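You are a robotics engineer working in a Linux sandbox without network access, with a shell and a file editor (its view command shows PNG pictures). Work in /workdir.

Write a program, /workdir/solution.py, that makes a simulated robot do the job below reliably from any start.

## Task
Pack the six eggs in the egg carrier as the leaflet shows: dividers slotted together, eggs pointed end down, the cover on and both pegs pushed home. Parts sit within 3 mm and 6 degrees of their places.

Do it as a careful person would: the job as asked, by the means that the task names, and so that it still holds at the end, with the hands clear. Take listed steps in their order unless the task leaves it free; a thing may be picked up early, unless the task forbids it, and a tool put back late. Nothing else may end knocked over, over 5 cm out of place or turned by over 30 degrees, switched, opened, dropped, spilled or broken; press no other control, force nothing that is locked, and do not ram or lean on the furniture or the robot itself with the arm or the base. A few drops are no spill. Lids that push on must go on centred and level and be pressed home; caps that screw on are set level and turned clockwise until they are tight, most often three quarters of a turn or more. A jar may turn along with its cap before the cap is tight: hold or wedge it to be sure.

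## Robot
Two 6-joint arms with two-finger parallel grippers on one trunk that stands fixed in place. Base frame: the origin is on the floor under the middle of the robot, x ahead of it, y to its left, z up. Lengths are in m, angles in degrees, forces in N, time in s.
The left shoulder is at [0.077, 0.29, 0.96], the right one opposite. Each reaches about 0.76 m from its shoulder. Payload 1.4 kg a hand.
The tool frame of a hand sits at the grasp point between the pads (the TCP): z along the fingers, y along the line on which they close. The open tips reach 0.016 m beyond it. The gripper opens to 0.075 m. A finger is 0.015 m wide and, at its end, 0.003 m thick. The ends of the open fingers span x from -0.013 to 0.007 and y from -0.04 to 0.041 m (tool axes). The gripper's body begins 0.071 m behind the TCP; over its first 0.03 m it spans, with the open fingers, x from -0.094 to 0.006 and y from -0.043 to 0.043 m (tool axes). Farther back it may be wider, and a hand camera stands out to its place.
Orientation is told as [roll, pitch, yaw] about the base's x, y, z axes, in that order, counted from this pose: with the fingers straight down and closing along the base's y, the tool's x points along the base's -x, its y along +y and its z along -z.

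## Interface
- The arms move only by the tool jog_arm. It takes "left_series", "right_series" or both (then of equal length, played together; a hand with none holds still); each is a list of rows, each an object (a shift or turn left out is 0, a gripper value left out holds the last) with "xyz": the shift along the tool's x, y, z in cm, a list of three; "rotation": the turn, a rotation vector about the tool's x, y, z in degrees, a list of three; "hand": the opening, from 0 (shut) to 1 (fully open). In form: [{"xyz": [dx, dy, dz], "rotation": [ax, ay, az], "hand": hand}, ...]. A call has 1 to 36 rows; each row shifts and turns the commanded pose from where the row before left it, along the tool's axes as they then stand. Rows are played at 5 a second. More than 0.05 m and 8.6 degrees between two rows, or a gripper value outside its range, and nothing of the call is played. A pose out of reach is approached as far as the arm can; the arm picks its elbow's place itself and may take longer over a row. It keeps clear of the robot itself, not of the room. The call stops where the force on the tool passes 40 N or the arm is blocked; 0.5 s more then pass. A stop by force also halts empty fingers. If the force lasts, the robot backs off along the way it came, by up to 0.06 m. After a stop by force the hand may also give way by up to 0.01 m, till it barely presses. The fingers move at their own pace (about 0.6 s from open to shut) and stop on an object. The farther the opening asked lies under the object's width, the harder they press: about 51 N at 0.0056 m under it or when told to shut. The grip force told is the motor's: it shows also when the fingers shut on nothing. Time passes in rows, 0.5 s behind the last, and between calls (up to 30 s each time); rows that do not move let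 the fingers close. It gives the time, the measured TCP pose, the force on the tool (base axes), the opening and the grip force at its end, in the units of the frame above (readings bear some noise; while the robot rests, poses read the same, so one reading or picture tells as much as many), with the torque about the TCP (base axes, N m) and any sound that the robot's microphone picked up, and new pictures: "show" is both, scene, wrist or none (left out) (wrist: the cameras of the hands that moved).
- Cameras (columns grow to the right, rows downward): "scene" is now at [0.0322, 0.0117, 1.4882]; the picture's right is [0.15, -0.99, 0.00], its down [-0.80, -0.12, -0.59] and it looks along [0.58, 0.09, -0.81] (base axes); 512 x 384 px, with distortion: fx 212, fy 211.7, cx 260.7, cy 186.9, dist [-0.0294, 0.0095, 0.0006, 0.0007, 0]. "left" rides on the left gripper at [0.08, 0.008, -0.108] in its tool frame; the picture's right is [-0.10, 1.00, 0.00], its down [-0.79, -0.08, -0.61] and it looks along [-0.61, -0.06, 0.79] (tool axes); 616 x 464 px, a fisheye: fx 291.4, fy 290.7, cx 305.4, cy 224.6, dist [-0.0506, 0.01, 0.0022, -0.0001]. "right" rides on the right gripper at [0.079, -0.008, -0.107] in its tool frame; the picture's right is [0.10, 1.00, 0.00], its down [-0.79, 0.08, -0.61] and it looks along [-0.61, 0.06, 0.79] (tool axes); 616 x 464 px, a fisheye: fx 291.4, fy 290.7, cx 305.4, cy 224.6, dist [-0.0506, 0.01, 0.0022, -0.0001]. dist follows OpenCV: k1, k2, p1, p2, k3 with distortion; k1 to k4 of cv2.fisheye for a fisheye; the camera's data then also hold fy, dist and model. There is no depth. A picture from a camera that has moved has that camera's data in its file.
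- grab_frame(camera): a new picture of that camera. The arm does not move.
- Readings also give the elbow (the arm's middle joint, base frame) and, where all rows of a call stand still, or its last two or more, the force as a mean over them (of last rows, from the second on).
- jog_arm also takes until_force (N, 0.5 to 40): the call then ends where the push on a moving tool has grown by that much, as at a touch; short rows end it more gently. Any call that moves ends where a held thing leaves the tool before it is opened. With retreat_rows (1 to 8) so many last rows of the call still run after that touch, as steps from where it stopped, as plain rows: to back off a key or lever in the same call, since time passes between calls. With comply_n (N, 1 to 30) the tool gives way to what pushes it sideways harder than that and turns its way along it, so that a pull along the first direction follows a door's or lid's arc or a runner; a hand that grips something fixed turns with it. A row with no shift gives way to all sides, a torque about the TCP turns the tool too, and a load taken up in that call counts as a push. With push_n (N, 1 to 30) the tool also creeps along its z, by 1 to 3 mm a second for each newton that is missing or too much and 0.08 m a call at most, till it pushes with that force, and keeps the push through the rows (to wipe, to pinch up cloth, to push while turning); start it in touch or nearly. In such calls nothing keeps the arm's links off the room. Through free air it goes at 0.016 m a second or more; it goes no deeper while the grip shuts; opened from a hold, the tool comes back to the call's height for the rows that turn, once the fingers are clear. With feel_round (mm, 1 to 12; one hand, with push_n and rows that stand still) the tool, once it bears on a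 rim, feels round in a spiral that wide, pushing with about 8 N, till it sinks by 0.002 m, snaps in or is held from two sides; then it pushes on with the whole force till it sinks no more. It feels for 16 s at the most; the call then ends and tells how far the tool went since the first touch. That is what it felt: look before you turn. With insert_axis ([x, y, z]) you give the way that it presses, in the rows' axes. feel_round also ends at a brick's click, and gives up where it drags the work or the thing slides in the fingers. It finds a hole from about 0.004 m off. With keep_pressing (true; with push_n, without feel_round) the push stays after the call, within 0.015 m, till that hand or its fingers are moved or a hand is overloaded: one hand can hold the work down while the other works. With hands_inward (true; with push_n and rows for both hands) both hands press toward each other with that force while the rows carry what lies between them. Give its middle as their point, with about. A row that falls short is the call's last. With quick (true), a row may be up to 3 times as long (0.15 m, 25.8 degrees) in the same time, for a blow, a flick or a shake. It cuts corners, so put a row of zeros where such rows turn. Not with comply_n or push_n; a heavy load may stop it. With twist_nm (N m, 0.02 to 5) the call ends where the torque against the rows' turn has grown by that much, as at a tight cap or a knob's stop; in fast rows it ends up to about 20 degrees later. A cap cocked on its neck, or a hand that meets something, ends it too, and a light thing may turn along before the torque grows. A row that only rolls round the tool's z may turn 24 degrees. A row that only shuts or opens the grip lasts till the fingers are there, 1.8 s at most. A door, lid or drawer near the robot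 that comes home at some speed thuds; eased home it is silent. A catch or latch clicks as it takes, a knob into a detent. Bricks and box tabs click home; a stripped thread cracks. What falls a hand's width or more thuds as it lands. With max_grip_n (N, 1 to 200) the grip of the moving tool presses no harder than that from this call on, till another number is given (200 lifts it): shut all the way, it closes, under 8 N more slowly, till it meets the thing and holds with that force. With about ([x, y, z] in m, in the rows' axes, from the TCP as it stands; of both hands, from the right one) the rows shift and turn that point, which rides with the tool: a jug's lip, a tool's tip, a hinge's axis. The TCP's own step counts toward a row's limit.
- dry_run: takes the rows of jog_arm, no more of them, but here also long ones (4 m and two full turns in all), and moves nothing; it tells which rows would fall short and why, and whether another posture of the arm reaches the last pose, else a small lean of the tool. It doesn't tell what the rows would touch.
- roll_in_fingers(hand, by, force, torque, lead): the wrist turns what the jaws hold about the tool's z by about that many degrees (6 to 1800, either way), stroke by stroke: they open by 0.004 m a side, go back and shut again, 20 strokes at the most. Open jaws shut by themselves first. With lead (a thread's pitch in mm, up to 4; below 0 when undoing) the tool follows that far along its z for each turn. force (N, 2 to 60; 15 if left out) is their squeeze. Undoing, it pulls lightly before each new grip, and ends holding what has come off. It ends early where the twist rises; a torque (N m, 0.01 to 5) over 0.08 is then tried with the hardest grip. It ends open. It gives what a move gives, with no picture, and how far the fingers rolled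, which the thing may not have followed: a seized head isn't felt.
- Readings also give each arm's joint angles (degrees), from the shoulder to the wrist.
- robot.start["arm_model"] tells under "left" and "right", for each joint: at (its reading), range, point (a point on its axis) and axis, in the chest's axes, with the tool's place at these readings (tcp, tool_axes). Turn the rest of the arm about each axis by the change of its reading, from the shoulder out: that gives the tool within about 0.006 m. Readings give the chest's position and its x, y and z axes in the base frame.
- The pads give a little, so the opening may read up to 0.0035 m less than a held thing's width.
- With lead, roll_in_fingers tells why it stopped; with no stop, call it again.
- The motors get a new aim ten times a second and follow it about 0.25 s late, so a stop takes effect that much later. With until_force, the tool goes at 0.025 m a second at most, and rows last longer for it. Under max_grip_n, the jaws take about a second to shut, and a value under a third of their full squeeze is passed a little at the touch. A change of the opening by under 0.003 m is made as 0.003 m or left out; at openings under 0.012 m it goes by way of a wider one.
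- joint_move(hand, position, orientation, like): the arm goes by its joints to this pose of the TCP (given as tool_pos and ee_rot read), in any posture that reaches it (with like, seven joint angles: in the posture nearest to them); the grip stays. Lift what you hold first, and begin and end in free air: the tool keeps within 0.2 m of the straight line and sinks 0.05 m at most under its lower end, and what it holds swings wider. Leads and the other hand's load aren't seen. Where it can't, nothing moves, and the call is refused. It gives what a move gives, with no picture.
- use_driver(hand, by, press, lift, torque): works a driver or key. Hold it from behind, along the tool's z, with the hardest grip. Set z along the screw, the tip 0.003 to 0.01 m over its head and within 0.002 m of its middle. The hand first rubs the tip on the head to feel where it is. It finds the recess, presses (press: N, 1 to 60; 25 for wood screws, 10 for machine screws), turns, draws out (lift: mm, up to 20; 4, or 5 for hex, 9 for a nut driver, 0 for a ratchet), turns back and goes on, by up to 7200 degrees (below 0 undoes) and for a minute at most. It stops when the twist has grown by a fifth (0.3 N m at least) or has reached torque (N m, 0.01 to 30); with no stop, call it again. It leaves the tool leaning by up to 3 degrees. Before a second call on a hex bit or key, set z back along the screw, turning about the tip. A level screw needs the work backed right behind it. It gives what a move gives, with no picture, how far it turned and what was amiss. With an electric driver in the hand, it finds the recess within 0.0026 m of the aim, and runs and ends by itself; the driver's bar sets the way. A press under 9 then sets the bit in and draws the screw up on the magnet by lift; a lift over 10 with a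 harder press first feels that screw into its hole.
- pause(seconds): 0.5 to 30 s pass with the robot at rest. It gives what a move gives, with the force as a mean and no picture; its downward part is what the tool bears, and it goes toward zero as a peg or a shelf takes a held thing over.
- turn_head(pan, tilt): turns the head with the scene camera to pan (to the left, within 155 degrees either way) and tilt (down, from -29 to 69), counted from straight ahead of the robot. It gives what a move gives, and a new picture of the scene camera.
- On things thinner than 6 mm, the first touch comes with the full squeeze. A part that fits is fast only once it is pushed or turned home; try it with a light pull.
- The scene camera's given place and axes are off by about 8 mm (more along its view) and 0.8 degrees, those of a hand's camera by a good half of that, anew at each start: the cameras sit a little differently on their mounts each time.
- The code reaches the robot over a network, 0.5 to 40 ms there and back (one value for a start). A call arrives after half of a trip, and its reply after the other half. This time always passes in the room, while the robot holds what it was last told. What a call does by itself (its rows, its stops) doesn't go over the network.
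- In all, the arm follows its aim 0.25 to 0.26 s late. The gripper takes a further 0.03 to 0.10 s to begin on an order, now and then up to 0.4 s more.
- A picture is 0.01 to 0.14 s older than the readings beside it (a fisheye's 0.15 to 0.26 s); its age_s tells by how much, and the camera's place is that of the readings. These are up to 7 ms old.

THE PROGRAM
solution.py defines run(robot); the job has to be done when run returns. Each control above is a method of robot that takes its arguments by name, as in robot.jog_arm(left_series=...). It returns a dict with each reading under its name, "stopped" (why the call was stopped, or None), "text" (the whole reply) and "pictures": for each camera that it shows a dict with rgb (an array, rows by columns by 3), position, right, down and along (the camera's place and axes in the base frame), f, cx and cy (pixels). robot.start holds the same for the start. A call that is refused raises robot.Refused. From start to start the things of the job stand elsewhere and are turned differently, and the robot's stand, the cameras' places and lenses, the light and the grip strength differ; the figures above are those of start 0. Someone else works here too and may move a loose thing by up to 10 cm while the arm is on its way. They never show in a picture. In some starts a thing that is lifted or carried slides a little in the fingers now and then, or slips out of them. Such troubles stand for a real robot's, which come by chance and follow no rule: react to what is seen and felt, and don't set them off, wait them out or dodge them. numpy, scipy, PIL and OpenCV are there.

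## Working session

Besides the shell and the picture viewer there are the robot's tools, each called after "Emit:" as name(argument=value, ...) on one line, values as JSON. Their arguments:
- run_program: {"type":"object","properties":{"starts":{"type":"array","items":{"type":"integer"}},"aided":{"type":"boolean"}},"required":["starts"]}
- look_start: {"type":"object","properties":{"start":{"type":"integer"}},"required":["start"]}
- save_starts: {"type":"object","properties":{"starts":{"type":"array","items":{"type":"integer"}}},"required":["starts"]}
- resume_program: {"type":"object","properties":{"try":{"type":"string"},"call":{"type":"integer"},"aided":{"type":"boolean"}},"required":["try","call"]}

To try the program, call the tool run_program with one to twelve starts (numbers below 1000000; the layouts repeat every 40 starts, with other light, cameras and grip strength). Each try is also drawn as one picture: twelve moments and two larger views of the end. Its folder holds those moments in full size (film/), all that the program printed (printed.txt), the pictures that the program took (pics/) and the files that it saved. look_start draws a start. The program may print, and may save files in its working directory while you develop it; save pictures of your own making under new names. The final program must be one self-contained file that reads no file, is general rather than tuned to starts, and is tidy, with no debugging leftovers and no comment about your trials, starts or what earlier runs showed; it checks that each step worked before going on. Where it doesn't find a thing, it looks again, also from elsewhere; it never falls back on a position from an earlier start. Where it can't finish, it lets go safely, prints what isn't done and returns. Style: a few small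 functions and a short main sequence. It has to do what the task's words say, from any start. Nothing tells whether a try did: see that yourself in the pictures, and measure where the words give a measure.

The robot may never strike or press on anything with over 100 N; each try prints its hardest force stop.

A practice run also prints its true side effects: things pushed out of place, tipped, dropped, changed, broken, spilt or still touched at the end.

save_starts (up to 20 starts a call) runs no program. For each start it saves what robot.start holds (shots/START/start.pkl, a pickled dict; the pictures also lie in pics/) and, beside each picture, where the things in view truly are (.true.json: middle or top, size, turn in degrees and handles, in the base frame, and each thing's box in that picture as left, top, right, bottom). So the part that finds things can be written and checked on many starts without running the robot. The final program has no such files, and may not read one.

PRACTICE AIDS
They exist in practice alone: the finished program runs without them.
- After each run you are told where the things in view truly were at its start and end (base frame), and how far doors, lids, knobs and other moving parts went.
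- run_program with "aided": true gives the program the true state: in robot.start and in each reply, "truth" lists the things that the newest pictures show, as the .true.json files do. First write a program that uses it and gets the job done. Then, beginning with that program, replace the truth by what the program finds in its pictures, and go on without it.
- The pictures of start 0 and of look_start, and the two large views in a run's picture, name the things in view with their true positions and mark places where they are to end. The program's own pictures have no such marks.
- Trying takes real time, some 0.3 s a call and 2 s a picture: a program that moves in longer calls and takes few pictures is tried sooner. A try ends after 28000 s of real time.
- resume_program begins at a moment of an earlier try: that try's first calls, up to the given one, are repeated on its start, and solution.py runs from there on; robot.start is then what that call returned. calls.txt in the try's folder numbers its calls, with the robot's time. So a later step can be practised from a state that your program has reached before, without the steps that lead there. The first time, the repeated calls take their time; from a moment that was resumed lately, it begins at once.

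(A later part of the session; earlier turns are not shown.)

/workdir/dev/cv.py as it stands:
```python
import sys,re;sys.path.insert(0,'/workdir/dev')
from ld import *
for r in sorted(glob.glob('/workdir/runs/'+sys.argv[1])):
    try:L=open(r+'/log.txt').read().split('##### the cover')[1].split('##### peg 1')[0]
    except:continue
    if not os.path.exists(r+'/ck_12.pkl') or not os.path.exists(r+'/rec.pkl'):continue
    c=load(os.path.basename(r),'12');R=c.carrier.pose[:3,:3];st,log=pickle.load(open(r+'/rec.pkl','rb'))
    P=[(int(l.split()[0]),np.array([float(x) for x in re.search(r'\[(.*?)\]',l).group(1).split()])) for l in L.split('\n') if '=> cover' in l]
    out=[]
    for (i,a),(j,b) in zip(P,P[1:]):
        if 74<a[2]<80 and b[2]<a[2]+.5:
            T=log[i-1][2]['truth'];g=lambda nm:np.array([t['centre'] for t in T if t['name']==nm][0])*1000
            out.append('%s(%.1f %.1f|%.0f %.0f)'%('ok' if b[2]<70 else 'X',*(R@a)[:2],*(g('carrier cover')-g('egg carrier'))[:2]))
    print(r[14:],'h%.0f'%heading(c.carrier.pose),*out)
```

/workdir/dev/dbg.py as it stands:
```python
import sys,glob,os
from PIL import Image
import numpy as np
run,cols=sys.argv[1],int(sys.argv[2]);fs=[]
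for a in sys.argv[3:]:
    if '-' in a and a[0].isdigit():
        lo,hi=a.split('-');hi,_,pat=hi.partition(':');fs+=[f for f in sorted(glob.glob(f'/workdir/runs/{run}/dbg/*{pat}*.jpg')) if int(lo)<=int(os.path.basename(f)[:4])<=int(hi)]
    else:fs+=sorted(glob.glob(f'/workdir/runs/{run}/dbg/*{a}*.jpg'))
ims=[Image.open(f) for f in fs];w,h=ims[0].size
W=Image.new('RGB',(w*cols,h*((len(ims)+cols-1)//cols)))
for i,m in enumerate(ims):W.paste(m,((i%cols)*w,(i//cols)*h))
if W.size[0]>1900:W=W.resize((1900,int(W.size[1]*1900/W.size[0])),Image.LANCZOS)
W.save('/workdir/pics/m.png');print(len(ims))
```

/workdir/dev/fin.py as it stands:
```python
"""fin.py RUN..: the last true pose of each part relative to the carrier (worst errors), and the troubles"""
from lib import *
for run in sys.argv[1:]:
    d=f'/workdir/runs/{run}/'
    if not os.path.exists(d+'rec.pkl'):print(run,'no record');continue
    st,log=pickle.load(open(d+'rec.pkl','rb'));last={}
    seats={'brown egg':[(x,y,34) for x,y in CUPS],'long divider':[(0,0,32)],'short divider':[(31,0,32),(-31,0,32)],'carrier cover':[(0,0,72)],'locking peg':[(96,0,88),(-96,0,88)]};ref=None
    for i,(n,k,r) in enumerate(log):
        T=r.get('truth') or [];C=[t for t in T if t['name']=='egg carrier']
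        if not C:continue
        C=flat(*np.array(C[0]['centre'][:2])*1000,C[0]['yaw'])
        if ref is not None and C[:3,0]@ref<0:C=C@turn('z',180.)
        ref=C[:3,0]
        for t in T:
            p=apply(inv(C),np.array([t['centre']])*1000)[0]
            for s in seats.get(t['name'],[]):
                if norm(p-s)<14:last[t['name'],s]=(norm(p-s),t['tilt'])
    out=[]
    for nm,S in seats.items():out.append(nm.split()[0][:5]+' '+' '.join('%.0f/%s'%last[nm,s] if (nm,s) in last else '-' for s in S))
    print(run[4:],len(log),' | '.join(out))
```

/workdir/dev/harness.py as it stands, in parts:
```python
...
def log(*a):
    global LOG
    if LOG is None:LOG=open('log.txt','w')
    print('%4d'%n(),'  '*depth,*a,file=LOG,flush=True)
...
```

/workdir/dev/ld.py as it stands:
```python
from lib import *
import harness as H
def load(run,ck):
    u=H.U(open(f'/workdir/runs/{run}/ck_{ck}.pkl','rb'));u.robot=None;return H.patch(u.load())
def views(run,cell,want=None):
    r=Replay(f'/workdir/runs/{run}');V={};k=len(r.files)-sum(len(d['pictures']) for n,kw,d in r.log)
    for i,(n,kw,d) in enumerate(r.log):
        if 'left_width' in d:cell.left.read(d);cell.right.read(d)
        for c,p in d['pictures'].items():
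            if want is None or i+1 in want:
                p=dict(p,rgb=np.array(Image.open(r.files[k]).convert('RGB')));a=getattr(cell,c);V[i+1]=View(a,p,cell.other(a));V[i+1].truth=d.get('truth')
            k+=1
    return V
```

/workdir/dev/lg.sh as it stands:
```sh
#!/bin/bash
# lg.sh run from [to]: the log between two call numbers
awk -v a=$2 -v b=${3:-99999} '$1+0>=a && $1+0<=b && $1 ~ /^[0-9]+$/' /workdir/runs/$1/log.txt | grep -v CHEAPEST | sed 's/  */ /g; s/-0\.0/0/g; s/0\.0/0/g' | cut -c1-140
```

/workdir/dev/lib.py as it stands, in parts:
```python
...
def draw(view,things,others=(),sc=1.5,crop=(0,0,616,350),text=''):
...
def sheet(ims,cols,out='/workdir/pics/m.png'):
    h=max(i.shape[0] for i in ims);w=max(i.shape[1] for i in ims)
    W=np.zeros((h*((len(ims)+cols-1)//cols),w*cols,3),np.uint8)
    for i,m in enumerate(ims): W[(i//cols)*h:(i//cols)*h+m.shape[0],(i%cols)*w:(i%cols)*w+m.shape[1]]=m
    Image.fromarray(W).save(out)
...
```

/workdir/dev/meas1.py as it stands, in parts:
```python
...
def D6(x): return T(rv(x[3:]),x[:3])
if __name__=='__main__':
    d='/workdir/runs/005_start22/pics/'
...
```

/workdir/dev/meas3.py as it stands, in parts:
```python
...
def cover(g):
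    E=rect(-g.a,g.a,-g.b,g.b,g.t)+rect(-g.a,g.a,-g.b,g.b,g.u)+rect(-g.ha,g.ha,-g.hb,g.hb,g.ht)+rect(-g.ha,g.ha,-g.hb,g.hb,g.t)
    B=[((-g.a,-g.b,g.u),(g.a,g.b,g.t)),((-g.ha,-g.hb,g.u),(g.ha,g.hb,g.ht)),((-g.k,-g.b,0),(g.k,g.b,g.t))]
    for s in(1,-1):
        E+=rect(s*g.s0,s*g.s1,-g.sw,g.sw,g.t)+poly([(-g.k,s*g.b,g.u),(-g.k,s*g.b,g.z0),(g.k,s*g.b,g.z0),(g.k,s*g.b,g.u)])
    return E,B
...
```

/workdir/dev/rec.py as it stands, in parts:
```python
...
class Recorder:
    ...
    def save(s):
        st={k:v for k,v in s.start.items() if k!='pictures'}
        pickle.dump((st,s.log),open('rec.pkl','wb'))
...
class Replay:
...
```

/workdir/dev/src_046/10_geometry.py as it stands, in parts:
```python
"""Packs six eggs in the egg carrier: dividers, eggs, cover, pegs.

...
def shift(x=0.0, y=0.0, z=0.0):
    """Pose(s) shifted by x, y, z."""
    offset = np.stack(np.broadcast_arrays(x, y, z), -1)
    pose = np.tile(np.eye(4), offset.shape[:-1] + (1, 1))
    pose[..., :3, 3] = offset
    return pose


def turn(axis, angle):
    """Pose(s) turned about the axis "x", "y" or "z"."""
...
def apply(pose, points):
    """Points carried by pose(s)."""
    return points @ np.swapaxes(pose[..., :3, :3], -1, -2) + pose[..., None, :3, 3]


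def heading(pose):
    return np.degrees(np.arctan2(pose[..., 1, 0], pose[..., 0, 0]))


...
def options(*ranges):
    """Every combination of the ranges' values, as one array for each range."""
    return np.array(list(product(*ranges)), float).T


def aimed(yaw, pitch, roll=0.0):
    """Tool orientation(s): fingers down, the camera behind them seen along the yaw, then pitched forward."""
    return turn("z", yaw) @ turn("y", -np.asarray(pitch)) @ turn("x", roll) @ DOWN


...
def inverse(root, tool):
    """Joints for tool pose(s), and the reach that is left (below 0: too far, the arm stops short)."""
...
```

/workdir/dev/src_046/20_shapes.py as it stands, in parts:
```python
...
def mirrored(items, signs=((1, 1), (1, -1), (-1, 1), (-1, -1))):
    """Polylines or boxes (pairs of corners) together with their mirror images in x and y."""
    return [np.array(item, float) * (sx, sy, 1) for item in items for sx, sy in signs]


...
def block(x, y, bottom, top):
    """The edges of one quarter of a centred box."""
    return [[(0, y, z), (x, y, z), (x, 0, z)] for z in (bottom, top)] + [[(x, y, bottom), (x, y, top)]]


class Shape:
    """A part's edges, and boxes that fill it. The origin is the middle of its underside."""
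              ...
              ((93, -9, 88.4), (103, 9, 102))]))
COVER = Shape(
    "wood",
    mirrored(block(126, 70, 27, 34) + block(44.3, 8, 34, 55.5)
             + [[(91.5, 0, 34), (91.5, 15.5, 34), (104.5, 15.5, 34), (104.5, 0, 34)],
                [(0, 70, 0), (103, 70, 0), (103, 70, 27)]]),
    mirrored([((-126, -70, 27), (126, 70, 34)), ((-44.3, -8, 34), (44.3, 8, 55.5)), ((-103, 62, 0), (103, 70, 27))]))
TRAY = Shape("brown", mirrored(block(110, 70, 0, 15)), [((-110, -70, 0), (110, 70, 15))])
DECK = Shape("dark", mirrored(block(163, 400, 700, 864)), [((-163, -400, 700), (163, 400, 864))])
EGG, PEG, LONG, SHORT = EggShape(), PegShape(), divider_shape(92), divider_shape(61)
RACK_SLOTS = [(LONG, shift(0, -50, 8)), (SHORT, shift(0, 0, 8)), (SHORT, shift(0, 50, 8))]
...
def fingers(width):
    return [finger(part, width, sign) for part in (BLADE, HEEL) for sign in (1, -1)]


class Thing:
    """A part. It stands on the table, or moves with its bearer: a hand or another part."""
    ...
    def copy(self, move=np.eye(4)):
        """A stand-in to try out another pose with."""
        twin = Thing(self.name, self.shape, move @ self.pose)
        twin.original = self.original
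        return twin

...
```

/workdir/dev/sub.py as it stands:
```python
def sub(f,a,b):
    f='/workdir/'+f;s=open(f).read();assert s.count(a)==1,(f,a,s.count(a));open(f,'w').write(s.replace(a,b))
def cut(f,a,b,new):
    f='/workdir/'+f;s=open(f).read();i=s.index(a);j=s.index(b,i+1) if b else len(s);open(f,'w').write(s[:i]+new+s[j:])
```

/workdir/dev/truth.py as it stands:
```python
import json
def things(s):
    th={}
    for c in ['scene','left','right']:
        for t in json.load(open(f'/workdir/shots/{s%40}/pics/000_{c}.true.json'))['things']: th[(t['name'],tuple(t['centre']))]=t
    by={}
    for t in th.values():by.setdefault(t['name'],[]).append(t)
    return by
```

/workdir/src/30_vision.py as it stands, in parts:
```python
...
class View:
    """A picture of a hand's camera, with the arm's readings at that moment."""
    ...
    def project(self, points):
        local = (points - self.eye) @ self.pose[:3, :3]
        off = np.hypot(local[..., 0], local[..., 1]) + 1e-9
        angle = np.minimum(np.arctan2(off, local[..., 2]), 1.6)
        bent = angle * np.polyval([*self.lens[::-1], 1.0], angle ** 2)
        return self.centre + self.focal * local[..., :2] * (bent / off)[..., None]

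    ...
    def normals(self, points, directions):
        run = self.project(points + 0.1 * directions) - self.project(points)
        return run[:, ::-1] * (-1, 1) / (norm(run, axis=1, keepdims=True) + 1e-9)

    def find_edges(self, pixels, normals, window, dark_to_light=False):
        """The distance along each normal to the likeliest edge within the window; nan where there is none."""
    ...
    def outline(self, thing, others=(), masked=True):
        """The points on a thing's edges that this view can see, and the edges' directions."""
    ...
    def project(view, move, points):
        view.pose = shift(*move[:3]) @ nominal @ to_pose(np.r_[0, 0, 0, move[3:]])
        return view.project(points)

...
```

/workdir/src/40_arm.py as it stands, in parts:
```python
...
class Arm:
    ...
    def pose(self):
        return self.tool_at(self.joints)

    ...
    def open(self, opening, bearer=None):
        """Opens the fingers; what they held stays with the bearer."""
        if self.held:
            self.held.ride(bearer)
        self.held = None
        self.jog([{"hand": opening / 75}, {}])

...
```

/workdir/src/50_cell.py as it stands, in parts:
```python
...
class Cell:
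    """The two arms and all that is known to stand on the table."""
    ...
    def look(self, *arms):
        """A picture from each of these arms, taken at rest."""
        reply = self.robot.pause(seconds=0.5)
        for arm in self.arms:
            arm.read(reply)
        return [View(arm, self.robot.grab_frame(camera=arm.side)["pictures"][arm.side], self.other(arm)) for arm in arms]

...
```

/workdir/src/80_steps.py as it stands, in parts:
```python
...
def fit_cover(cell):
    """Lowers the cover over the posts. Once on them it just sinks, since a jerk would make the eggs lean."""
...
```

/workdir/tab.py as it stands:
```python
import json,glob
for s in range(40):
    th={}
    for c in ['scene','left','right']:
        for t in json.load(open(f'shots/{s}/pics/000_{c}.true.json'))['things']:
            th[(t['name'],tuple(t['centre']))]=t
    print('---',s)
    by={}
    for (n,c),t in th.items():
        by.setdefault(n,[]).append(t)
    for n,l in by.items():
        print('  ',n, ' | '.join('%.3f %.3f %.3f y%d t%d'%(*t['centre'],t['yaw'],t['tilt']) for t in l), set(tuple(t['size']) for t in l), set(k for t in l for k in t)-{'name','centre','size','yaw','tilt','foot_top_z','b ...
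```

```bash
cd /workdir; python3 dev/fin.py 047_start{1,2,3,4}; python3 dev/cv.py '047*'; grep -c RECOVER runs/047*/log.txt; for s in 1 2 3 4; do grep '=> peg' runs/047_start$s/log.txt | awk '{gsub(/[\[\]]/,""); x=$4<0?-$4:$4; if (x>105 && x<117 && $6<85 && /grip/) print}' | sed 's/  */ /g'; done; dev/lg.sh 047_start4 940 1000
```

```text
start1 1696 brown 0/0 1/1 0/0 1/0 0/1 1/0 | long 1/0 | short 1/0 1/0 | carri 2/0 | locki 0/0 1/0
start2 1613 brown 0/0 1/1 0/0 1/0 1/1 1/1 | long 0/0 | short 1/0 1/0 | carri 1/0 | locki 1/0 1/0
start3 1579 brown 0/0 0/0 0/3 0/2 0/2 0/0 | long 0/0 | short 1/0 1/0 | carri 1/0 | locki 2/0 1/0
start4 1625 brown 0/0 1/2 0/0 0/2 0/0 1/2 | long 1/0 | short 0/0 0/0 | carri 1/0 | locki 1/0 1/0
047_start1 h90 X(1.1 0.3|-2 -2) X(0.3 -1.3|-3 -3) X(0.9 -2.7|-2 -4) ok(0.6 2.3|-2 1)
047_start2 h-89 X(0.7 -0.6|-2 -3) X(0.3 -1.1|-3 -4) ok(-0.1 1.9|-3 -1)
047_start3 h-90 X(0.1 -0.1|-1 -3) X(0.9 -1.9|0 -4) ok(-0.1 2.4|-1 0)
047_start4 h-90 X(0.2 -0.2|-3 -3) X(0.1 -1.7|-3 -4) ok(-0.0 1.7|-3 0)
runs/047_start1/log.txt:0
runs/047_start2/log.txt:0
runs/047_start3/log.txt:0
runs/047_start4/log.txt:0
1458 => peg -110.1 -0.7 79.7 ypr 0.0 -0.0 -0.2 grip 5.2 16.2 26.6 F 0.9 0.7 -0.1
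1648 => peg 110.0 -0.8 80.8 ypr -180.0 0.1 -0.2 grip -14.6 0.1 22.9 F 0.1 -1.0 -0.1
1362 => peg 111.8 1.0 80.4 ypr 179.8 0.4 -0.1 grip 6.6 16.0 26.2 F 1.7 -0.9 -0.7
1557 => peg -112.8 1.0 80.7 ypr 0.2 0.5 0.1 grip 4.5 -15.9 27.3 F 0.5 0.5 0.0
1368 => peg 109.9 0.5 80.4 ypr -179.8 -0.0 0.1 grip 2.9 16.1 26.2 F -0.2 -1.5 -0.9
1508 => peg -109.7 0.7 79.6 ypr -0.2 -0.4 -0.0 grip 18.7 -0.0 15.3 F -2.0 0.3 -0.3
1373 => peg 111.7 1.5 80.6 ypr -179.8 0.2 0.4 grip 6.3 16.2 28.5 F 0.3 -2.1 -1.5
1575 => peg -110.0 -0.2 79.5 ypr -0.3 0.1 0.2 grip -2.2 -16.2 26.7 F 0.2 0.2 -1.0
 944 slide r 9 calls way [3.5 1.1 -7.3] err [-0.3 0 -1.2 0 0.1 -0.1] lead [2.0 0.6 2.4]
 946 see r carrier 0.83 moved [1.5 -0.9 -0.3 0 -0.1 -0.3]
 946 => egg [60.9 29.6 38.0] ypr [112.7 0.2 0.1] grip [10 0.2 40] F [0.5 0.8 -0.7]
 958 slide r 12 calls way [1.2 -1.0 -20] err [0.5 -0.6 0.9 0 -0.1 -0.1] lead [2.4 1.7 2.8]
 960 see r carrier 0.80 moved [0 0 0 0 0 0]
 960 => egg [62.4 31.2 18.8] ypr [112.4 -0.1 -0.2] grip [10 0.2 40] F [-0.1 -0.1 -0.5]
 970 slide r 10 calls way [-0.1 0.4 -12.8] err [0.4 0.8 -0.4 0.2 -0.1 0] lead [-1.6 -1.5 -0.1]
 972 see r carrier 0.79 moved [-0.4 0 -0.2 0 0.1 0]
 972 => egg [61.1 31.8 5.9] ypr [112.5 -0.2 0.1] grip [10 0.2 40] F [-0.7 0.1 -0.8]
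 981 slide r 7 calls way [0 0 45.0] err [0.6 -1.0 0.1 -0.2 0.2 -0.3] lead [2.1 1.3 4.1]
 981 APPROVE egg
 983 see r carrier 0.87 moved [0 0 0.2 -0.1 0.1 0]
 983 see r egg 0.22 moved [0.1 -0.3 -0.2 0 0 0]
 983 FAILED in inspect : the egg is not where it was
 984 travel r [337.6 38.9 904.3] q [ 51. 34. 77. 56. -13. -43.]
 986 see r carrier 0.79 moved [-0.9 0.4 -0.3 0 -0.1 0.2]
 986 see r egg 0.87 moved [0.5 -1.1 0 0 0 0]
 986 => egg [61.7 32.1 6.1] ypr [112.6 -0.3 0.1] F [-0.1 -0.2 -0.3]
 986 CHECKPOINT 10
 986 ##### egg 6 of 6
 986 APPROACH egg
 987 travel r [461.4 -229.5 835.1] q [ 10. 27. 105. 26. -1. -1.]
 989 see r egg 0.85 moved [-1.8 0 -1.2 -0.8 0.5 0]
 996 slide r 7 calls way [4.7 3.0 -31.3] err [0.3 -0.4 -0.4 0 0 0] lead [3.1 0.7 -2.2]
 998 see r egg 0.80 moved [-0.4 1.4 -0.1 0 0 0]
```

```bash
cd /workdir; grep -n -A40 '##### the cover' runs/047_start3/log.txt | grep -E '=> cover|see' | sed 's/  */ /g' | cut -c1-130 | head -20; python3 dev/dbg.py 047_start3 2 $(grep -A40 '##### the cover' runs/047_start3/log.txt | grep '=> cover' | awk 'NR==2{print $1"-"$1}')
```

```text
359-1075 see l cover 0.81 moved [-0.5 -0.1 -1.2 -0.1 -0.3 -0.0]
361-1083 see l cover 0.84 moved [0.2 -0.6 -0.0 -0.1 -0.1 -0.2]
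363-1090 see l cover 0.85 moved [-0.3 0.1 -0.1 -0.1 -0.0 0.1]
369-1104 see l cover 0.88 moved [0.7 -0.8 -0.0 -0.0 -0.1 0.2]
370-1104 see r carrier 0.79 moved [-3.4 -3.2 0.1 -0.2 0.7 -0.0]
371-1104 => cover [-3.0 0.3 119.8] ypr [0.5 0.1 0.6] grip [-2.3 0.7 53.3] F [0.0 -0.6 -1.1]
373-1111 see l cover 0.87 moved [-0.1 -0.0 -0.1 -0.0 0.1 -0.0]
374-1111 => cover [-0.4 -0.7 110.4] ypr [0.0 0.1 -0.2] grip [-2.3 0.6 53.3] F [-0.5 -0.5 -1.2]
376-1121 see l cover 0.87 moved [-0.0 0.1 0.0 -0.0 0.0 -0.0]
377-1121 => cover [0.8 -1.1 83.6] ypr [-0.2 0.0 -0.1] grip [-2.2 0.6 53.3] F [0.0 0.7 -1.3]
379-1132 see l cover 0.86 moved [-0.0 0.0 0.0 0.0 0.0 -0.0]
380-1132 => cover [0.4 0.3 75.7] ypr [-0.3 -0.0 0.0] grip [-2.2 0.6 53.3] F [-0.3 -0.6 -2.2]
382-1143 see l cover 0.87 moved [-0.1 0.2 0.1 0.3 0.2 -0.1]
383-1143 => cover [-0.8 0.3 74.8] ypr [-0.3 0.3 -0.2] grip [-2.0 0.4 53.2] F [-1.1 2.1 4.8]
387-1157 see l cover 0.89 moved [-0.0 -0.1 -0.1 -0.0 0.1 0.0]
388-1157 see r carrier 0.80 moved [0.4 0.2 -0.5 -0.0 0.1 -0.2]
389-1157 => cover [0.9 -0.2 111.2] ypr [0.5 -0.1 0.3] grip [-2.1 0.4 53.3] F [-1.3 1.0 -2.7]
391-1165 see l cover 0.89 moved [0.0 0.1 0.1 0.0 -0.0 -0.0]
392-1165 => cover [1.4 0.1 109.4] ypr [0.0 0.1 -0.0] grip [-2.0 0.4 53.2] F [-1.0 -0.3 -0.9]
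394-1181 see l cover 0.86 moved [-0.0 0.1 0.0 -0.0 0.0 0.0]
1
```

View /workdir/pics/m.png

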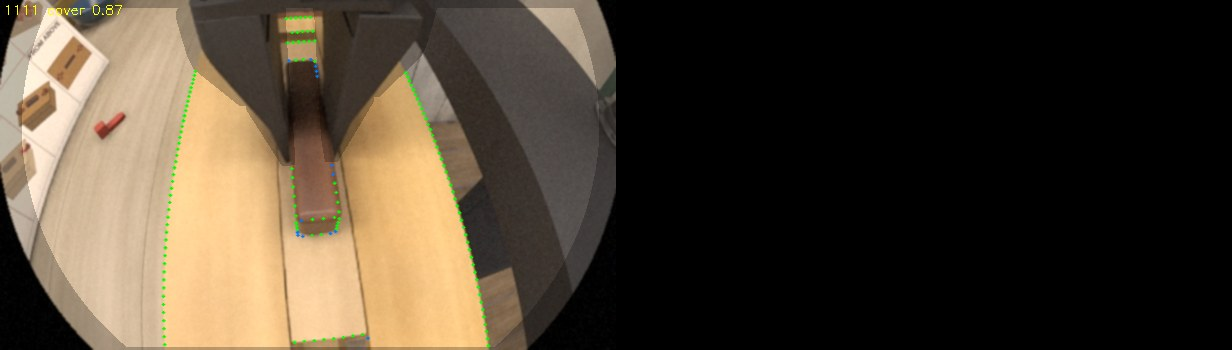

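```bash
cd /workdir; cat >> dev/ld.py <<'E'
def replay_at(run,ck):
    """the cell of a checkpoint, on a robot that replays what followed"""
    cell=load(run,ck);r=Replay(f'/workdir/runs/{run}')
    r.n=int([l for l in open(r.folder+'/log.txt') if l.rstrip().endswith('CHECKPOINT '+ck)][0].split()[0])
    r.k=len(r.files)-sum(len(d['pictures']) for n,kw,d in r.log[r.n:])
    cell.robot=cell.left.robot=cell.right.robot=r;return cell,r
def true_of(r,name):
    return [t for t in r.log[r.n-1][2]['truth'] if name in t['name']][0]
E
cat > dev/c3.py <<'E'
from ld import *
import lib
run=sys.argv[1];cell,r=replay_at(run,'12');look=Cell.look;V=[];S=[]
def l2(s,*a):V[:]=look(s,*a);return list(V)
Cell.look=l2
ins=lib.inspect
def i2(cell,arm,thing,obs,reach):
    ins(cell,arm,thing,obs,reach)
    rel=cell.cover.pose[:3,3]-cell.carrier.pose[:3,3]
    tr=(np.array(true_of(r,'cover')['centre'])-true_of(r,'egg carrier')['centre'])*1000+(0,0,23)
    print(r.n,rel,tr)
    import copy
    S.append((r.n,[copy.copy(v) for v in V],cell.cover.copy(),cell.carrier.copy(),tr))
    if len(S)==4:
        v=V[1];sheet([draw(v,[cell.cover,cell.carrier],cell.things,sc=4,crop=(120,0,520,290))],1)
lib.inspect=i2
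try:fit_cover(cell)
except Ended as e:print(e)
for s in S:
    for v in s[1]:v.maps={};v.other=None;v.arm=type('A',(),{})();v.arm=None
    s[2].shape=s[3].shape=s[2].original=s[3].original=None
pickle.dump([(n,[(v.rgb,v.pose,v.focal,v.centre,v.lens,v.free) for v in vs],a.pose,b.pose,tr,cell.left.white,cell.right.white) for n,vs,a,b,tr in S],open(f'/tmp/cv_{run}.pkl','wb'))
E
python3 dev/c3.py 047_start3
```

```text
1104 [  1.85   4.15 119.73] [ -1.   1. 121.]
1111 [  0.8    1.82 110.36] [ -2.  -2. 111.]
1121 [ 0.1   0.16 83.6 ] [-2. -2. 84.]
1132 [ 1.14  0.47 75.64] [-1. -3. 77.]
1143 [ 1.02  1.65 74.79] [-1. -2. 76.]
1157 [  1.21   0.55 111.18] [ -1.  -3. 112.]
1165 [  1.53   0.14 109.37] [ -1.  -3. 110.]
1181 [ 1.49 -0.56 82.9 ] [ 0. -3. 84.]
1192 [ 2.06 -1.46 76.66] [ 0. -4. 78.]
1204 [ 1.89 -0.31 74.72] [ 0. -3. 76.]
1218 [  1.35  -0.71 110.68] [ -1.  -4. 111.]
1224 [ -0.01   2.01 110.31] [ -2.  -2. 111.]
1237 [ 1.48  1.76 83.96] [ 0. -1. 85.]
1248 [ 0.9   2.91 75.6 ] [-1.  0. 77.]
1259 [ 0.94  2.07 67.35] [-1.  0. 68.]
1281 [ 0.03  2.16 44.17] [-1.  1. 44.]
```

View /workdir/pics/m.png

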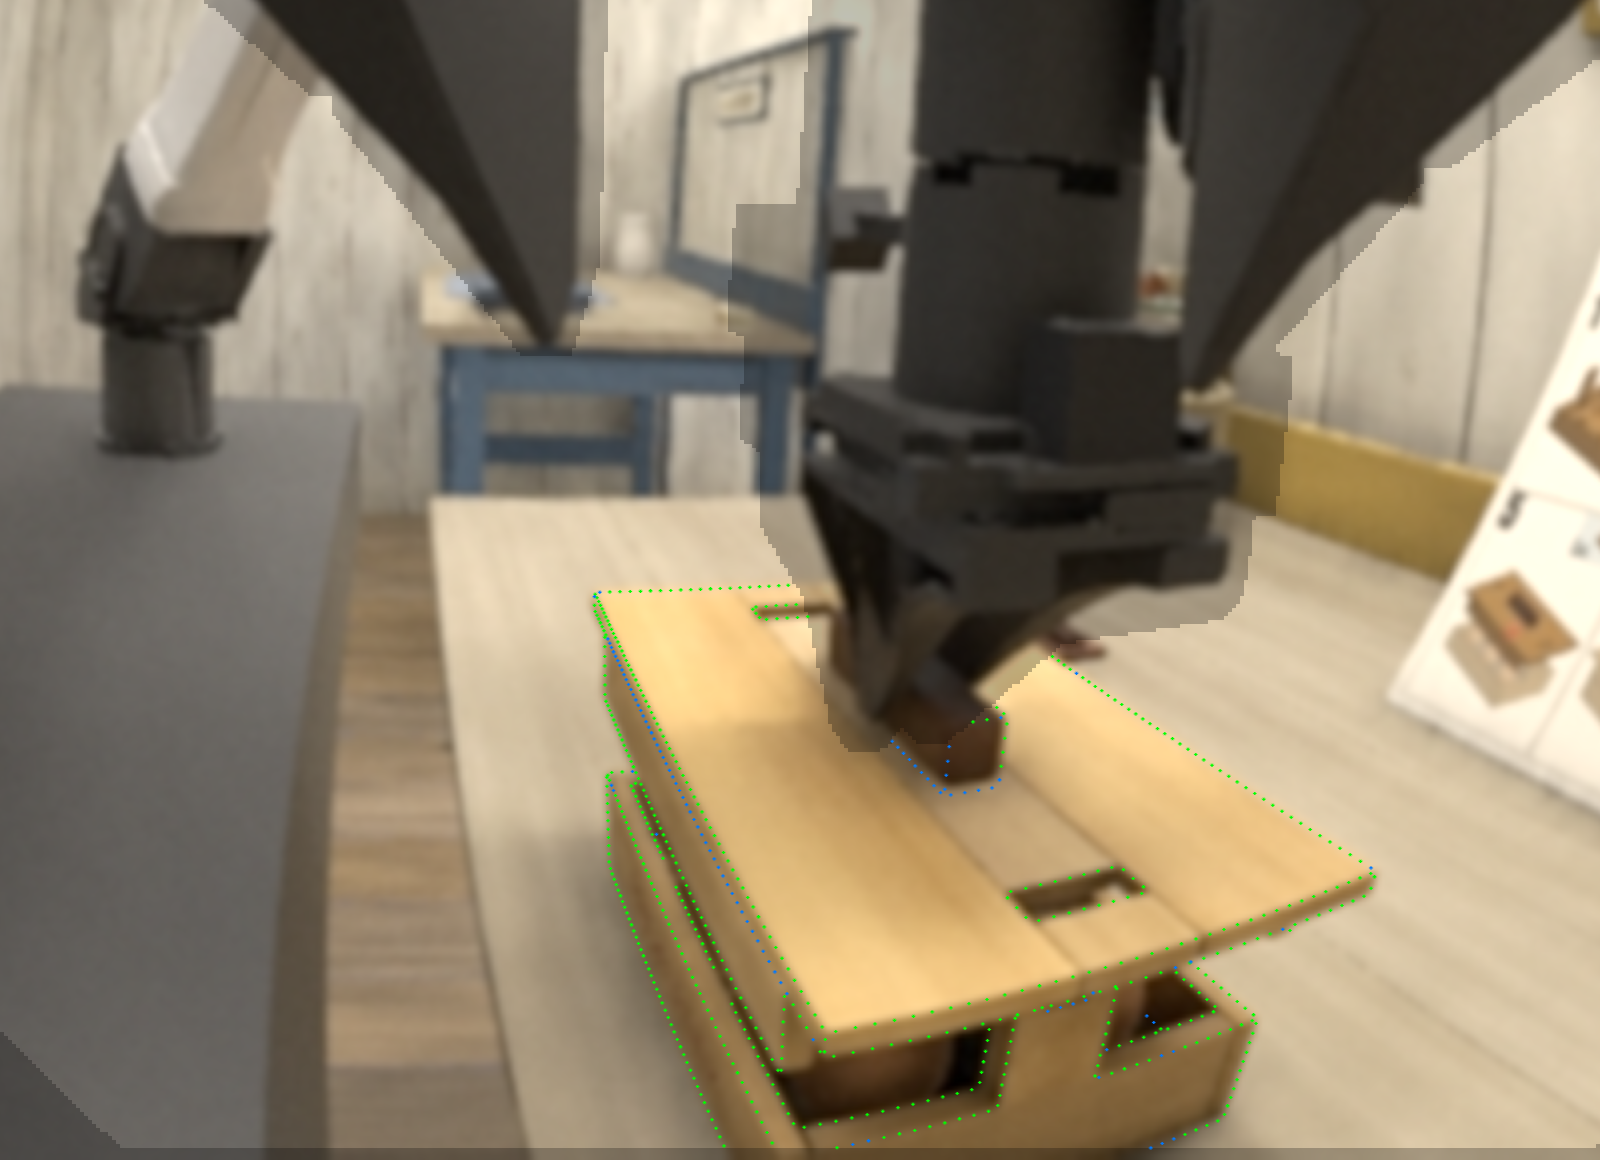

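```bash
cd /workdir; (python3 dev/c3.py 047_start1; python3 dev/c3.py 047_start2) >/dev/null 2>&1 & python3 dev/c3.py 047_start4 >/dev/null 2>&1; wait
cat > dev/c4.py <<'E'
from lib import *
import lib
def mk(d,white):
    v=View.__new__(View);v.rgb,v.pose,v.focal,v.centre,v.lens,v.free=d;v.maps={};v.arm=type('A',(),{'white':white})();return v
def cover(L=126,W=70,top=34,under=27,hl=44.3,hw=8,hh=55.5,s0=91.5,s1=104.5,sw=15.5,kl=103,kw=70,kb=0):
    return Shape("wood",mirrored(block(L,W,under,top)+block(hl,hw,top,hh)+[[(s0,0,top),(s0,sw,top),(s1,sw,top),(s1,0,top)],[(0,kw,kb),(kl,kw,kb),(kl,kw,under)]]),
     mirrored([((-L,-W,under),(L,W,top)),((-hl,-hw,top),(hl,hw,hh)),((-kl,62,kb),(kl,kw,under))]))
D=[(r,x) for r in (1,2,3,4) for x in pickle.load(open(f'/tmp/cv_047_start{r}.pkl','rb'))[1:]]
def run(shape,step=1):
    E=[];R=[]
    for r,(n,vs,a,b,tr,wl,wr) in D[::step]:
        V=[mk(vs[0],wl),mk(vs[1],wr)];A=Thing('cover',shape,a);B=Thing('carrier',CARRIER,b)
        for _ in range(3):fit(V,{B:(B.pose,CARRIER_DOUBT),A:(A.pose,np.full(6,.5)),V[1]:(B.pose,np.repeat([2,.5],3))},[A,B])
        E.append(A.pose[:3,3]-B.pose[:3,3]-tr);R.append((V,A,B))
    return np.array(E),R
def residuals(shape,R,which):
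    """mean signed residual (mm, outward) per model line"""
    out={}
    for V,A,B in R:
        v=V[which];P,Dr=v.outline(A,[A,B]);uv=v.project(P);N=v.normals(P,Dr);o=v.find_edges(uv,N,2.5)
        loc=apply(inv(A.pose),P);dl=Dr@A.pose[:3,:3]
        for p,d,e,n_,P_ in zip(loc,dl,o,N,P):
            if np.isfinite(e):
                ax=np.abs(d).argmax();key=('xyz'[ax],)+tuple(np.round(np.delete(np.abs(p),ax),1))
                j=0 if ax!=0 else 1;u=A.pose[:3,j]*np.sign(p[j]);g=(v.project(P_+u)-v.project(P_))@n_
                if abs(g)>.3:out.setdefault(key,[]).append(e/g)
    for k,x in sorted(out.items()):
        if len(x)>30:print('  ',which,k[0],*map(float,k[1:]),len(x),'%.2f'%np.median(x))
if __name__=='__main__':
  for kw in ({},dict(L=125.3,W=69.3,kw=69.3,kl=102.4)):
    sh=cover(**kw);E,R=run(sh,2);print(kw,E.mean(0),E.std(0))
    residuals(sh,R,0);residuals(sh,R,1)
E
python3 dev/c4.py
```

```text
{} [ 3.49  2.74 -1.03] [1.11 0.78 0.41]
   0 x 8.0 34.0 148 -0.18
   0 x 8.0 55.5 598 0.13
   0 x 15.5 34.0 156 0.58
   0 x 70.0 34.0 3059 -0.01
   0 y 44.3 34.0 133 -0.65
   0 y 44.3 55.5 244 -0.47
   0 y 91.5 34.0 460 0.08
   0 y 104.5 34.0 168 0.14
   0 y 126.0 34.0 187 0.08
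   0 z 44.3 8.0 160 -0.08
   1 x 8.0 34.0 410 -2.46
   1 x 8.0 55.5 181 -0.93
   1 x 15.5 34.0 373 0.25
   1 x 70.0 0.0 1682 -0.31
   1 x 70.0 27.0 1858 -0.24
   1 x 70.0 34.0 3483 0.17
   1 y 44.3 34.0 136 -3.50
   1 y 44.3 55.5 79 -2.36
   1 y 91.5 34.0 264 0.01
   1 y 104.5 34.0 265 0.64
   1 y 126.0 27.0 1211 0.07
   1 y 126.0 34.0 1221 -0.01
   1 z 44.3 8.0 337 -1.08
   1 z 103.0 70.0 243 -0.47
   1 z 126.0 70.0 104 0.34
{'L': 125.3, 'W': 69.3, 'kw': 69.3, 'kl': 102.4} [ 2.49  0.92 -0.18] [1.06 0.67 0.35]
   0 x 8.0 34.0 166 -0.14
   0 x 8.0 55.5 590 0.48
   0 x 15.5 34.0 158 0.31
   0 x 69.3 34.0 2957 0.05
   0 y 44.3 34.0 136 -0.34
   0 y 44.3 55.5 237 -0.00
   0 y 91.5 34.0 465 -0.11
   0 y 104.5 34.0 168 -0.86
   0 y 125.3 34.0 176 -0.36
   0 z 44.3 8.0 170 -0.13
   1 x 8.0 34.0 413 -2.62
   1 x 8.0 55.5 184 -1.02
   1 x 15.5 34.0 374 0.15
   1 x 69.3 0.0 1675 -0.30
   1 x 69.3 27.0 1807 -0.26
   1 x 69.3 34.0 3370 0.18
   1 y 44.3 34.0 136 -3.61
   1 y 44.3 55.5 78 -2.44
   1 y 91.5 34.0 268 -0.40
   1 y 104.5 34.0 268 0.14
   1 y 125.3 27.0 1139 0.10
   1 y 125.3 34.0 1153 0.06
   1 z 44.3 8.0 338 -1.34
   1 z 102.4 69.3 241 -0.51
   1 z 125.3 69.3 106 0.51
```

```bash
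cd /workdir; cat > dev/c5.py <<'E'
from c4 import *
def cover2(L=125.3,W=69.3,top=34,under=27,hl=44.3,hw=8,hh=55.5,s0=91.5,s1=104.5,sw=15.5,kl=102.4,kw=69.3,kb=0,handle=1):
    H=[[(0,hw,hh),(hl,hw,hh),(hl,0,hh)],[(hl,hw,38),(hl,hw,hh-2)]] if handle else []
    return Shape("wood",mirrored(block(L,W,under,top)+H+[[(s0,0,top),(s0,sw,top),(s1,sw,top),(s1,0,top)],[(0,kw,kb),(kl,kw,kb),(kl,kw,under)]]),
     mirrored([((-L,-W,under),(L,W,top)),((-hl,-hw,top),(hl,hw,hh)),((-kl,62,kb),(kl,kw,under))]))
def report(sh):
    E,R=run(sh,2);out=[]
    for (V,A,B),(r,d) in zip(R,D[::2]):
        rel=inv(B.pose)@A.pose;Rz=turn('z',heading(B.pose))[:3,:3]
        out.append(np.r_[r,Rz@rel[:3,3]-d[4],Rotation.from_matrix(B.pose[:3,:3]@Rz.T).as_rotvec(degrees=True)[:2],Rz@Rotation.from_matrix(rel[:3,:3]).as_euler('xyz',degrees=True)*(1,1,0)])
    out=np.array(out)
    for r in (1,2,3,4):print('  ',out[out[:,0]==r].mean(0)[1:])
    print(out.mean(0)[1:],out.std(0)[1:4]);return R
if __name__=='__main__':
  for kw in ({},dict(handle=0),dict(L=125.5,W=69.2,kw=68.9)):
    print(kw);report(cover2(**kw))
E
python3 dev/c5.py
```

```text
{}
   [ 1.4   0.16 -0.23 -0.3   1.01 -0.03  0.21  0.  ]
   [ 1.76  0.63 -0.24 -0.47  1.1   0.1  -0.21  0.  ]
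   [ 0.03  0.37 -0.12 -0.4   0.72 -0.02 -0.12  0.  ]
   [ 1.33  0.49 -0.38 -0.35  0.89 -0.11 -0.14  0.  ]
[ 1.14  0.38 -0.23 -0.37  0.93 -0.02 -0.03  0.  ] [0.78 0.46 0.34]
{'handle': 0}
   [ 1.39  0.14 -0.22 -0.3   0.87 -0.04  0.26  0.  ]
   [ 1.75  0.64 -0.22 -0.47  0.94  0.12 -0.26  0.  ]
   [ 0.    0.26 -0.08 -0.37  0.72 -0.03 -0.1   0.  ]
   [ 1.34  0.5  -0.37 -0.35  0.69 -0.08 -0.21  0.  ]
[ 1.13  0.35 -0.22 -0.36  0.81 -0.01 -0.03  0.  ] [0.79 0.47 0.34]
{'L': 125.5, 'W': 69.2, 'kw': 68.9}
   [ 1.01 -0.09 -0.   -0.21  0.96  0.03  0.19  0.  ]
   [ 1.31  0.35  0.03 -0.38  1.05  0.02 -0.17  0.  ]
   [-0.37 -0.02  0.16 -0.28  0.65 -0.09 -0.06  0.  ]
   [ 0.88  0.24 -0.07 -0.27  0.84 -0.2  -0.12  0.  ]
[ 0.72  0.09  0.03 -0.27  0.88 -0.05 -0.01  0.  ] [0.77 0.45 0.35]
```

```bash
cd /workdir; python3 - <<'E'
import sys;sys.path.insert(0,'/workdir/dev')
from sub import *
cut('src/20_shapes.py','COVER = Shape(','TRAY = ','''COVER = Shape(
    "wood",
    mirrored(block(125.5, 69.2, 27, 34)
             + [[(0, 8, 55.5), (44.3, 8, 55.5), (44.3, 0, 55.5)], [(44.3, 8, 38), (44.3, 8, 53.5)],
                [(91.5, 0, 34), (91.5, 15.5, 34), (104.5, 15.5, 34), (104.5, 0, 34)],
                [(0, 68.9, 0), (102.4, 68.9, 0), (102.4, 68.9, 27)]]),
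    mirrored([((-125.5, -69.2, 27), (125.5, 69.2, 34)), ((-44.3, -8, 34), (44.3, 8, 55.5)),
              ((-102.4, 62, 0), (102.4, 68.9, 27))]))
''')
E
python3 tab.py | cut -c1-200 | head -42; nproc; free -m | head -2; uptime
```

```text
--- 0
   egg carrier 0.507 0.103 0.791 y50 t0 {(0.206, 0.14, 0.102)} 
   long divider 0.560 0.390 0.760 y-90 t0 {(0.184, 0.003, 0.024)} 
   short divider 0.610 0.390 0.760 y-90 t0 | 0.660 0.390 0.760 y-90 t0 {(0.122, 0.003, 0.024)} 
   brown egg 0.397 -0.125 0.774 y-90 t0 | 0.472 -0.125 0.774 y-90 t0 | 0.397 -0.200 0.774 y-90 t0 | 0.472 -0.200 0.774 y-90 t0 | 0.397 -0.275 0.774 y-90 t0 | 0.472 -0.275 0.774 y-90 t0 {(0.043, 0.043,
   carrier cover 0.416 0.412 0.768 y-94 t0 {(0.252, 0.14, 0.056)} 
   locking peg 0.740 -0.022 0.750 y-47 t0 | 0.579 -0.261 0.750 y-110 t0 {(0.05, 0.014, 0.02)} 
--- 1
   egg carrier 0.532 0.185 0.791 y-123 t0 {(0.206, 0.14, 0.102)} 
   long divider 0.510 0.490 0.760 y-90 t0 {(0.184, 0.003, 0.024)} 
   short divider 0.560 0.490 0.760 y-90 t0 | 0.610 0.490 0.760 y-90 t0 {(0.122, 0.003, 0.024)} 
   brown egg 0.347 -0.025 0.774 y-90 t0 | 0.534 -0.038 0.768 y23 t0 | 0.347 -0.100 0.774 y-90 t0 | 0.422 -0.100 0.774 y-90 t0 | 0.412 -0.253 0.768 y-151 t0 | 0.422 -0.175 0.774 y-90 t0 {(0.043, 0.043,
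   carrier cover 0.389 0.484 0.768 y80 t0 {(0.252, 0.14, 0.056)} 
   locking peg 0.617 -0.010 0.750 y119 t0 | 0.517 -0.190 0.750 y-58 t0 {(0.05, 0.014, 0.02)} 
--- 2
   egg carrier 0.479 0.166 0.791 y-172 t0 {(0.206, 0.14, 0.102)} 
   long divider 0.460 0.440 0.760 y-90 t0 {(0.184, 0.003, 0.024)} 
   short divider 0.510 0.440 0.760 y-90 t0 | 0.560 0.440 0.760 y-90 t0 {(0.122, 0.003, 0.024)} 
   brown egg 0.297 -0.075 0.774 y-90 t0 | 0.517 0.012 0.768 y145 t0 | 0.297 -0.150 0.774 y-90 t0 | 0.372 -0.150 0.774 y-90 t0 | 0.297 -0.225 0.774 y-90 t0 | 0.372 -0.225 0.774 y-90 t0 {(0.043, 0.043, 
   carrier cover 0.319 0.429 0.768 y-111 t0 {(0.252, 0.14, 0.056)} 
   locking peg 0.496 -0.078 0.750 y77 t0 | 0.475 -0.248 0.750 y-75 t0 {(0.05, 0.014, 0.02)} 
   leaflet 0.742 0.047 0.873 y-98 t0 {(0.42, 0.193, 0.265)} 
--- 3
   egg carrier 0.399 -0.029 0.791 y-21 t0 {(0.206, 0.14, 0.102)} 
   long divider 0.460 0.290 0.760 y-90 t0 {(0.184, 0.003, 0.024)} 
   short divider 0.510 0.290 0.760 y-90 t0 | 0.560 0.290 0.760 y-90 t0 {(0.122, 0.003, 0.024)} 
   brown egg 0.297 -0.225 0.774 y-90 t0 | 0.372 -0.225 0.774 y-90 t0 | 0.297 -0.300 0.774 y-90 t0 | 0.372 -0.300 0.774 y-90 t0 | 0.297 -0.375 0.774 y-90 t0 | 0.372 -0.375 0.774 y-90 t0 {(0.043, 0.043,
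   carrier cover 0.315 0.404 0.768 y-104 t0 {(0.252, 0.14, 0.056)} 
   locking peg 0.587 -0.150 0.750 y50 t0 | 0.448 -0.393 0.750 y-95 t0 {(0.05, 0.014, 0.02)} 
--- 4
   egg carrier 0.553 0.156 0.791 y-52 t0 {(0.206, 0.14, 0.102)} 
   long divider 0.560 0.440 0.760 y-90 t0 {(0.184, 0.003, 0.024)} 
   short divider 0.610 0.440 0.760 y-90 t0 | 0.660 0.440 0.760 y-90 t0 {(0.122, 0.003, 0.024)} 
   brown egg 0.397 -0.075 0.774 y-90 t0 | 0.472 -0.075 0.774 y-90 t0 | 0.397 -0.150 0.774 y-90 t0 | 0.472 -0.150 0.774 y-90 t0 | 0.397 -0.225 0.774 y-90 t0 | 0.472 -0.225 0.774 y-90 t0 {(0.043, 0.043,
   carrier cover 0.411 0.432 0.768 y85 t0 {(0.252, 0.14, 0.056)} 
   locking peg 0.653 -0.041 0.750 y-86 t0 | 0.614 -0.177 0.750 y-70 t0 {(0.05, 0.014, 0.02)} 
--- 5
   egg carrier 0.494 0.030 0.791 y169 t0 {(0.206, 0.14, 0.102)} 
   long divider 0.560 0.340 0.760 y-90 t0 {(0.184, 0.003, 0.024)} 
   short divider 0.610 0.340 0.760 y-90 t0 | 0.660 0.340 0.760 y-90 t0 {(0.122, 0.003, 0.024)} 
   brown egg 0.397 -0.175 0.774 y-90 t0 | 0.472 -0.175 0.774 y-90 t0 | 0.397 -0.250 0.774 y-90 t0 | 0.472 -0.250 0.774 y-90 t0 | 0.560 -0.407 0.768 y106 t0 | 0.472 -0.325 0.774 y-90 t0 {(0.043, 0.043,
   carrier cover 0.443 0.294 0.768 y-93 t0 {(0.252, 0.14, 0.056)} 
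2
               total        used        free      shared  buff/cache   available
Mem:            3984         349        2822          13        1054        3634
 04:17:10 up  1:40,  0 users,  load average: 0.56, 0.53, 0.38
```

```bash
cd /workdir; cat > dev/r1.py <<'E'
from lib import *
root=np.array([60.,-300,960])
yaw,pitch,spin=options(range(-40,41,5),range(30,86,3),range(-120,121,6))
O=aimed(yaw,pitch)@turn('z',spin)
for w in (0,30):
  P=apply(O,np.concatenate(fingers(w)));H=apply(O,np.concatenate(HOUSINGS))
  z=TABLE+2-P[...,2].min(1);ok=(H[...,2].min(1)+z-TABLE>6)
  best=np.zeros(len(O))
  for r in range(620,800,3):
    T=shift(60+r,-300,z)@O;q,sp=inverse(root,T)
    good=ok&(sp>6)&(q>LIMITS[0]+3).all(1)&(q<LIMITS[1]-3).all(1);best[good]=r
  tip=apply(O,np.array([[0,0,14.]]))[:,0];inc=np.degrees(np.arcsin(np.abs(O[:,2,1])))
  for m in (3,10,20,30,45,60,90):
    s=np.where(inc<=m,best+tip[:,0],0);i=s.argmax();print(w,m,'tip r %.0f'%s[i],'h %.0f'%(z[i]+tip[i,2]-TABLE),yaw[i],pitch[i],spin[i])
import truth as Tr
R=[]
for s in range(40):
    for t in Tr.things(s).get('locking peg',[]):
        c=np.array(t['centre'][:2])*1000;h=c+16*np.array([np.cos(np.radians(t['yaw'])),np.sin(np.radians(t['yaw']))])
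        R.append((round(min(norm(h-(60,-300)),norm(h-(60,300)))),s,c,t['yaw']))
for r in sorted(R,key=lambda r:-r[0])[:10]:print(r)
E
python3 dev/r1.py
```

```text
0 3 tip r 687 h 8 0.0 48.0 0.0
0 10 tip r 690 h 8 -5.0 48.0 12.0
0 20 tip r 693 h 8 -10.0 48.0 24.0
0 30 tip r 699 h 8 -10.0 48.0 42.0
0 45 tip r 726 h 7 -5.0 48.0 108.0
0 60 tip r 746 h 7 -10.0 63.0 72.0
0 90 tip r 749 h 6 -10.0 63.0 78.0
30 3 tip r 687 h 8 0.0 48.0 0.0
30 10 tip r 690 h 10 0.0 48.0 -12.0
30 20 tip r 693 h 13 -5.0 48.0 24.0
30 30 tip r 706 h 15 -5.0 51.0 36.0
30 45 tip r 737 h 18 -5.0 60.0 54.0
30 60 tip r 758 h 35 -5.0 63.0 108.0
30 90 tip r 768 h 52 -5.0 75.0 108.0
(740, 0, array([740., -22.]), -47.0)
(660, 37, array([651.,  27.]), -79.0)
(658, 20, array([ 702., -106.]), 158.0)
(656, 11, array([ 727., -278.]), 137.0)
(654, 7, array([661., -87.]), 21.0)
(643, 36, array([ 709., -185.]), 180.0)
(642, 4, array([653., -41.]), -86.0)
(641, 13, array([658., -28.]), -156.0)
(637, 29, array([ 681., -174.]), -66.0)
(624, 1, array([617., -10.]), 119.0)
```

```bash
cd /workdir; ls runs/046_start0/pics | head -20; python3 - <<'E'
from PIL import Image
import glob
f=sorted(glob.glob('/workdir/runs/046_start0/pics/*right.png'))
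ims=[Image.open(x).rotate(180).crop((0,114,616,464)) for x in (f[2],f[-2])]
W=Image.new('RGB',(1232,350))
for i,m in enumerate(ims):W.paste(m,(616*i,0))
W.resize((1848,525)).save('/workdir/pics/m.png')
E
grep -h leaflet -A6 shots/0/pics/*.true.json | head -30; cat dev/job_fall.py
```

```text
000_left.json
000_left.png
000_right.json
000_right.png
000_scene.json
000_scene.png
005_left.json
005_left.png
008_left.json
008_left.png
012_left.json
012_left.png
015_left.json
015_left.png
020_right.json
020_right.png
024_right.json
024_right.png
027_right.json
027_right.png
import lib,harness as H
from lib import *
def body(robot,cell):
    arm=cell.right
    for i,az in enumerate((0,90,180,270)):
        egg=min([e for e in cell.loose('egg')],key=lambda e:norm(e.middle-arm.root))
        g=grips((0,0,31),aimed(bearing(arm,egg.middle)-heading(egg.pose),22))@shift(-1.5,0,-3.0)
        lib.take_egg(cell,arm,egg,g)
        t=cell.tray.middle
        goal=flat(t[0]-10,t[1]-190,0,6)@shift(z=22.)@turn('z',az)@turn('y',14.)@turn('z',-az)@shift(z=-22.)@grips((0,0,31),aimed(0,22))@shift(-1.5,0,-3.0)
        lib.carry(cell,arm,goal);withdraw(arm,75);egg.pose=level(egg.pose)
        H.checkpoint(cell,'d%d'%i)
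        rest=[e for e in cell.loose('egg') if e is not egg]
        for e in rest:e.seated=True
        H.log('#####',az)
        try:
            lib.refind(cell,egg);lib.complete(cell,lib.pack_egg)
        except Failed as e:print(e);break
        for e in rest:e.seated=False
    cell.park(arm)
```

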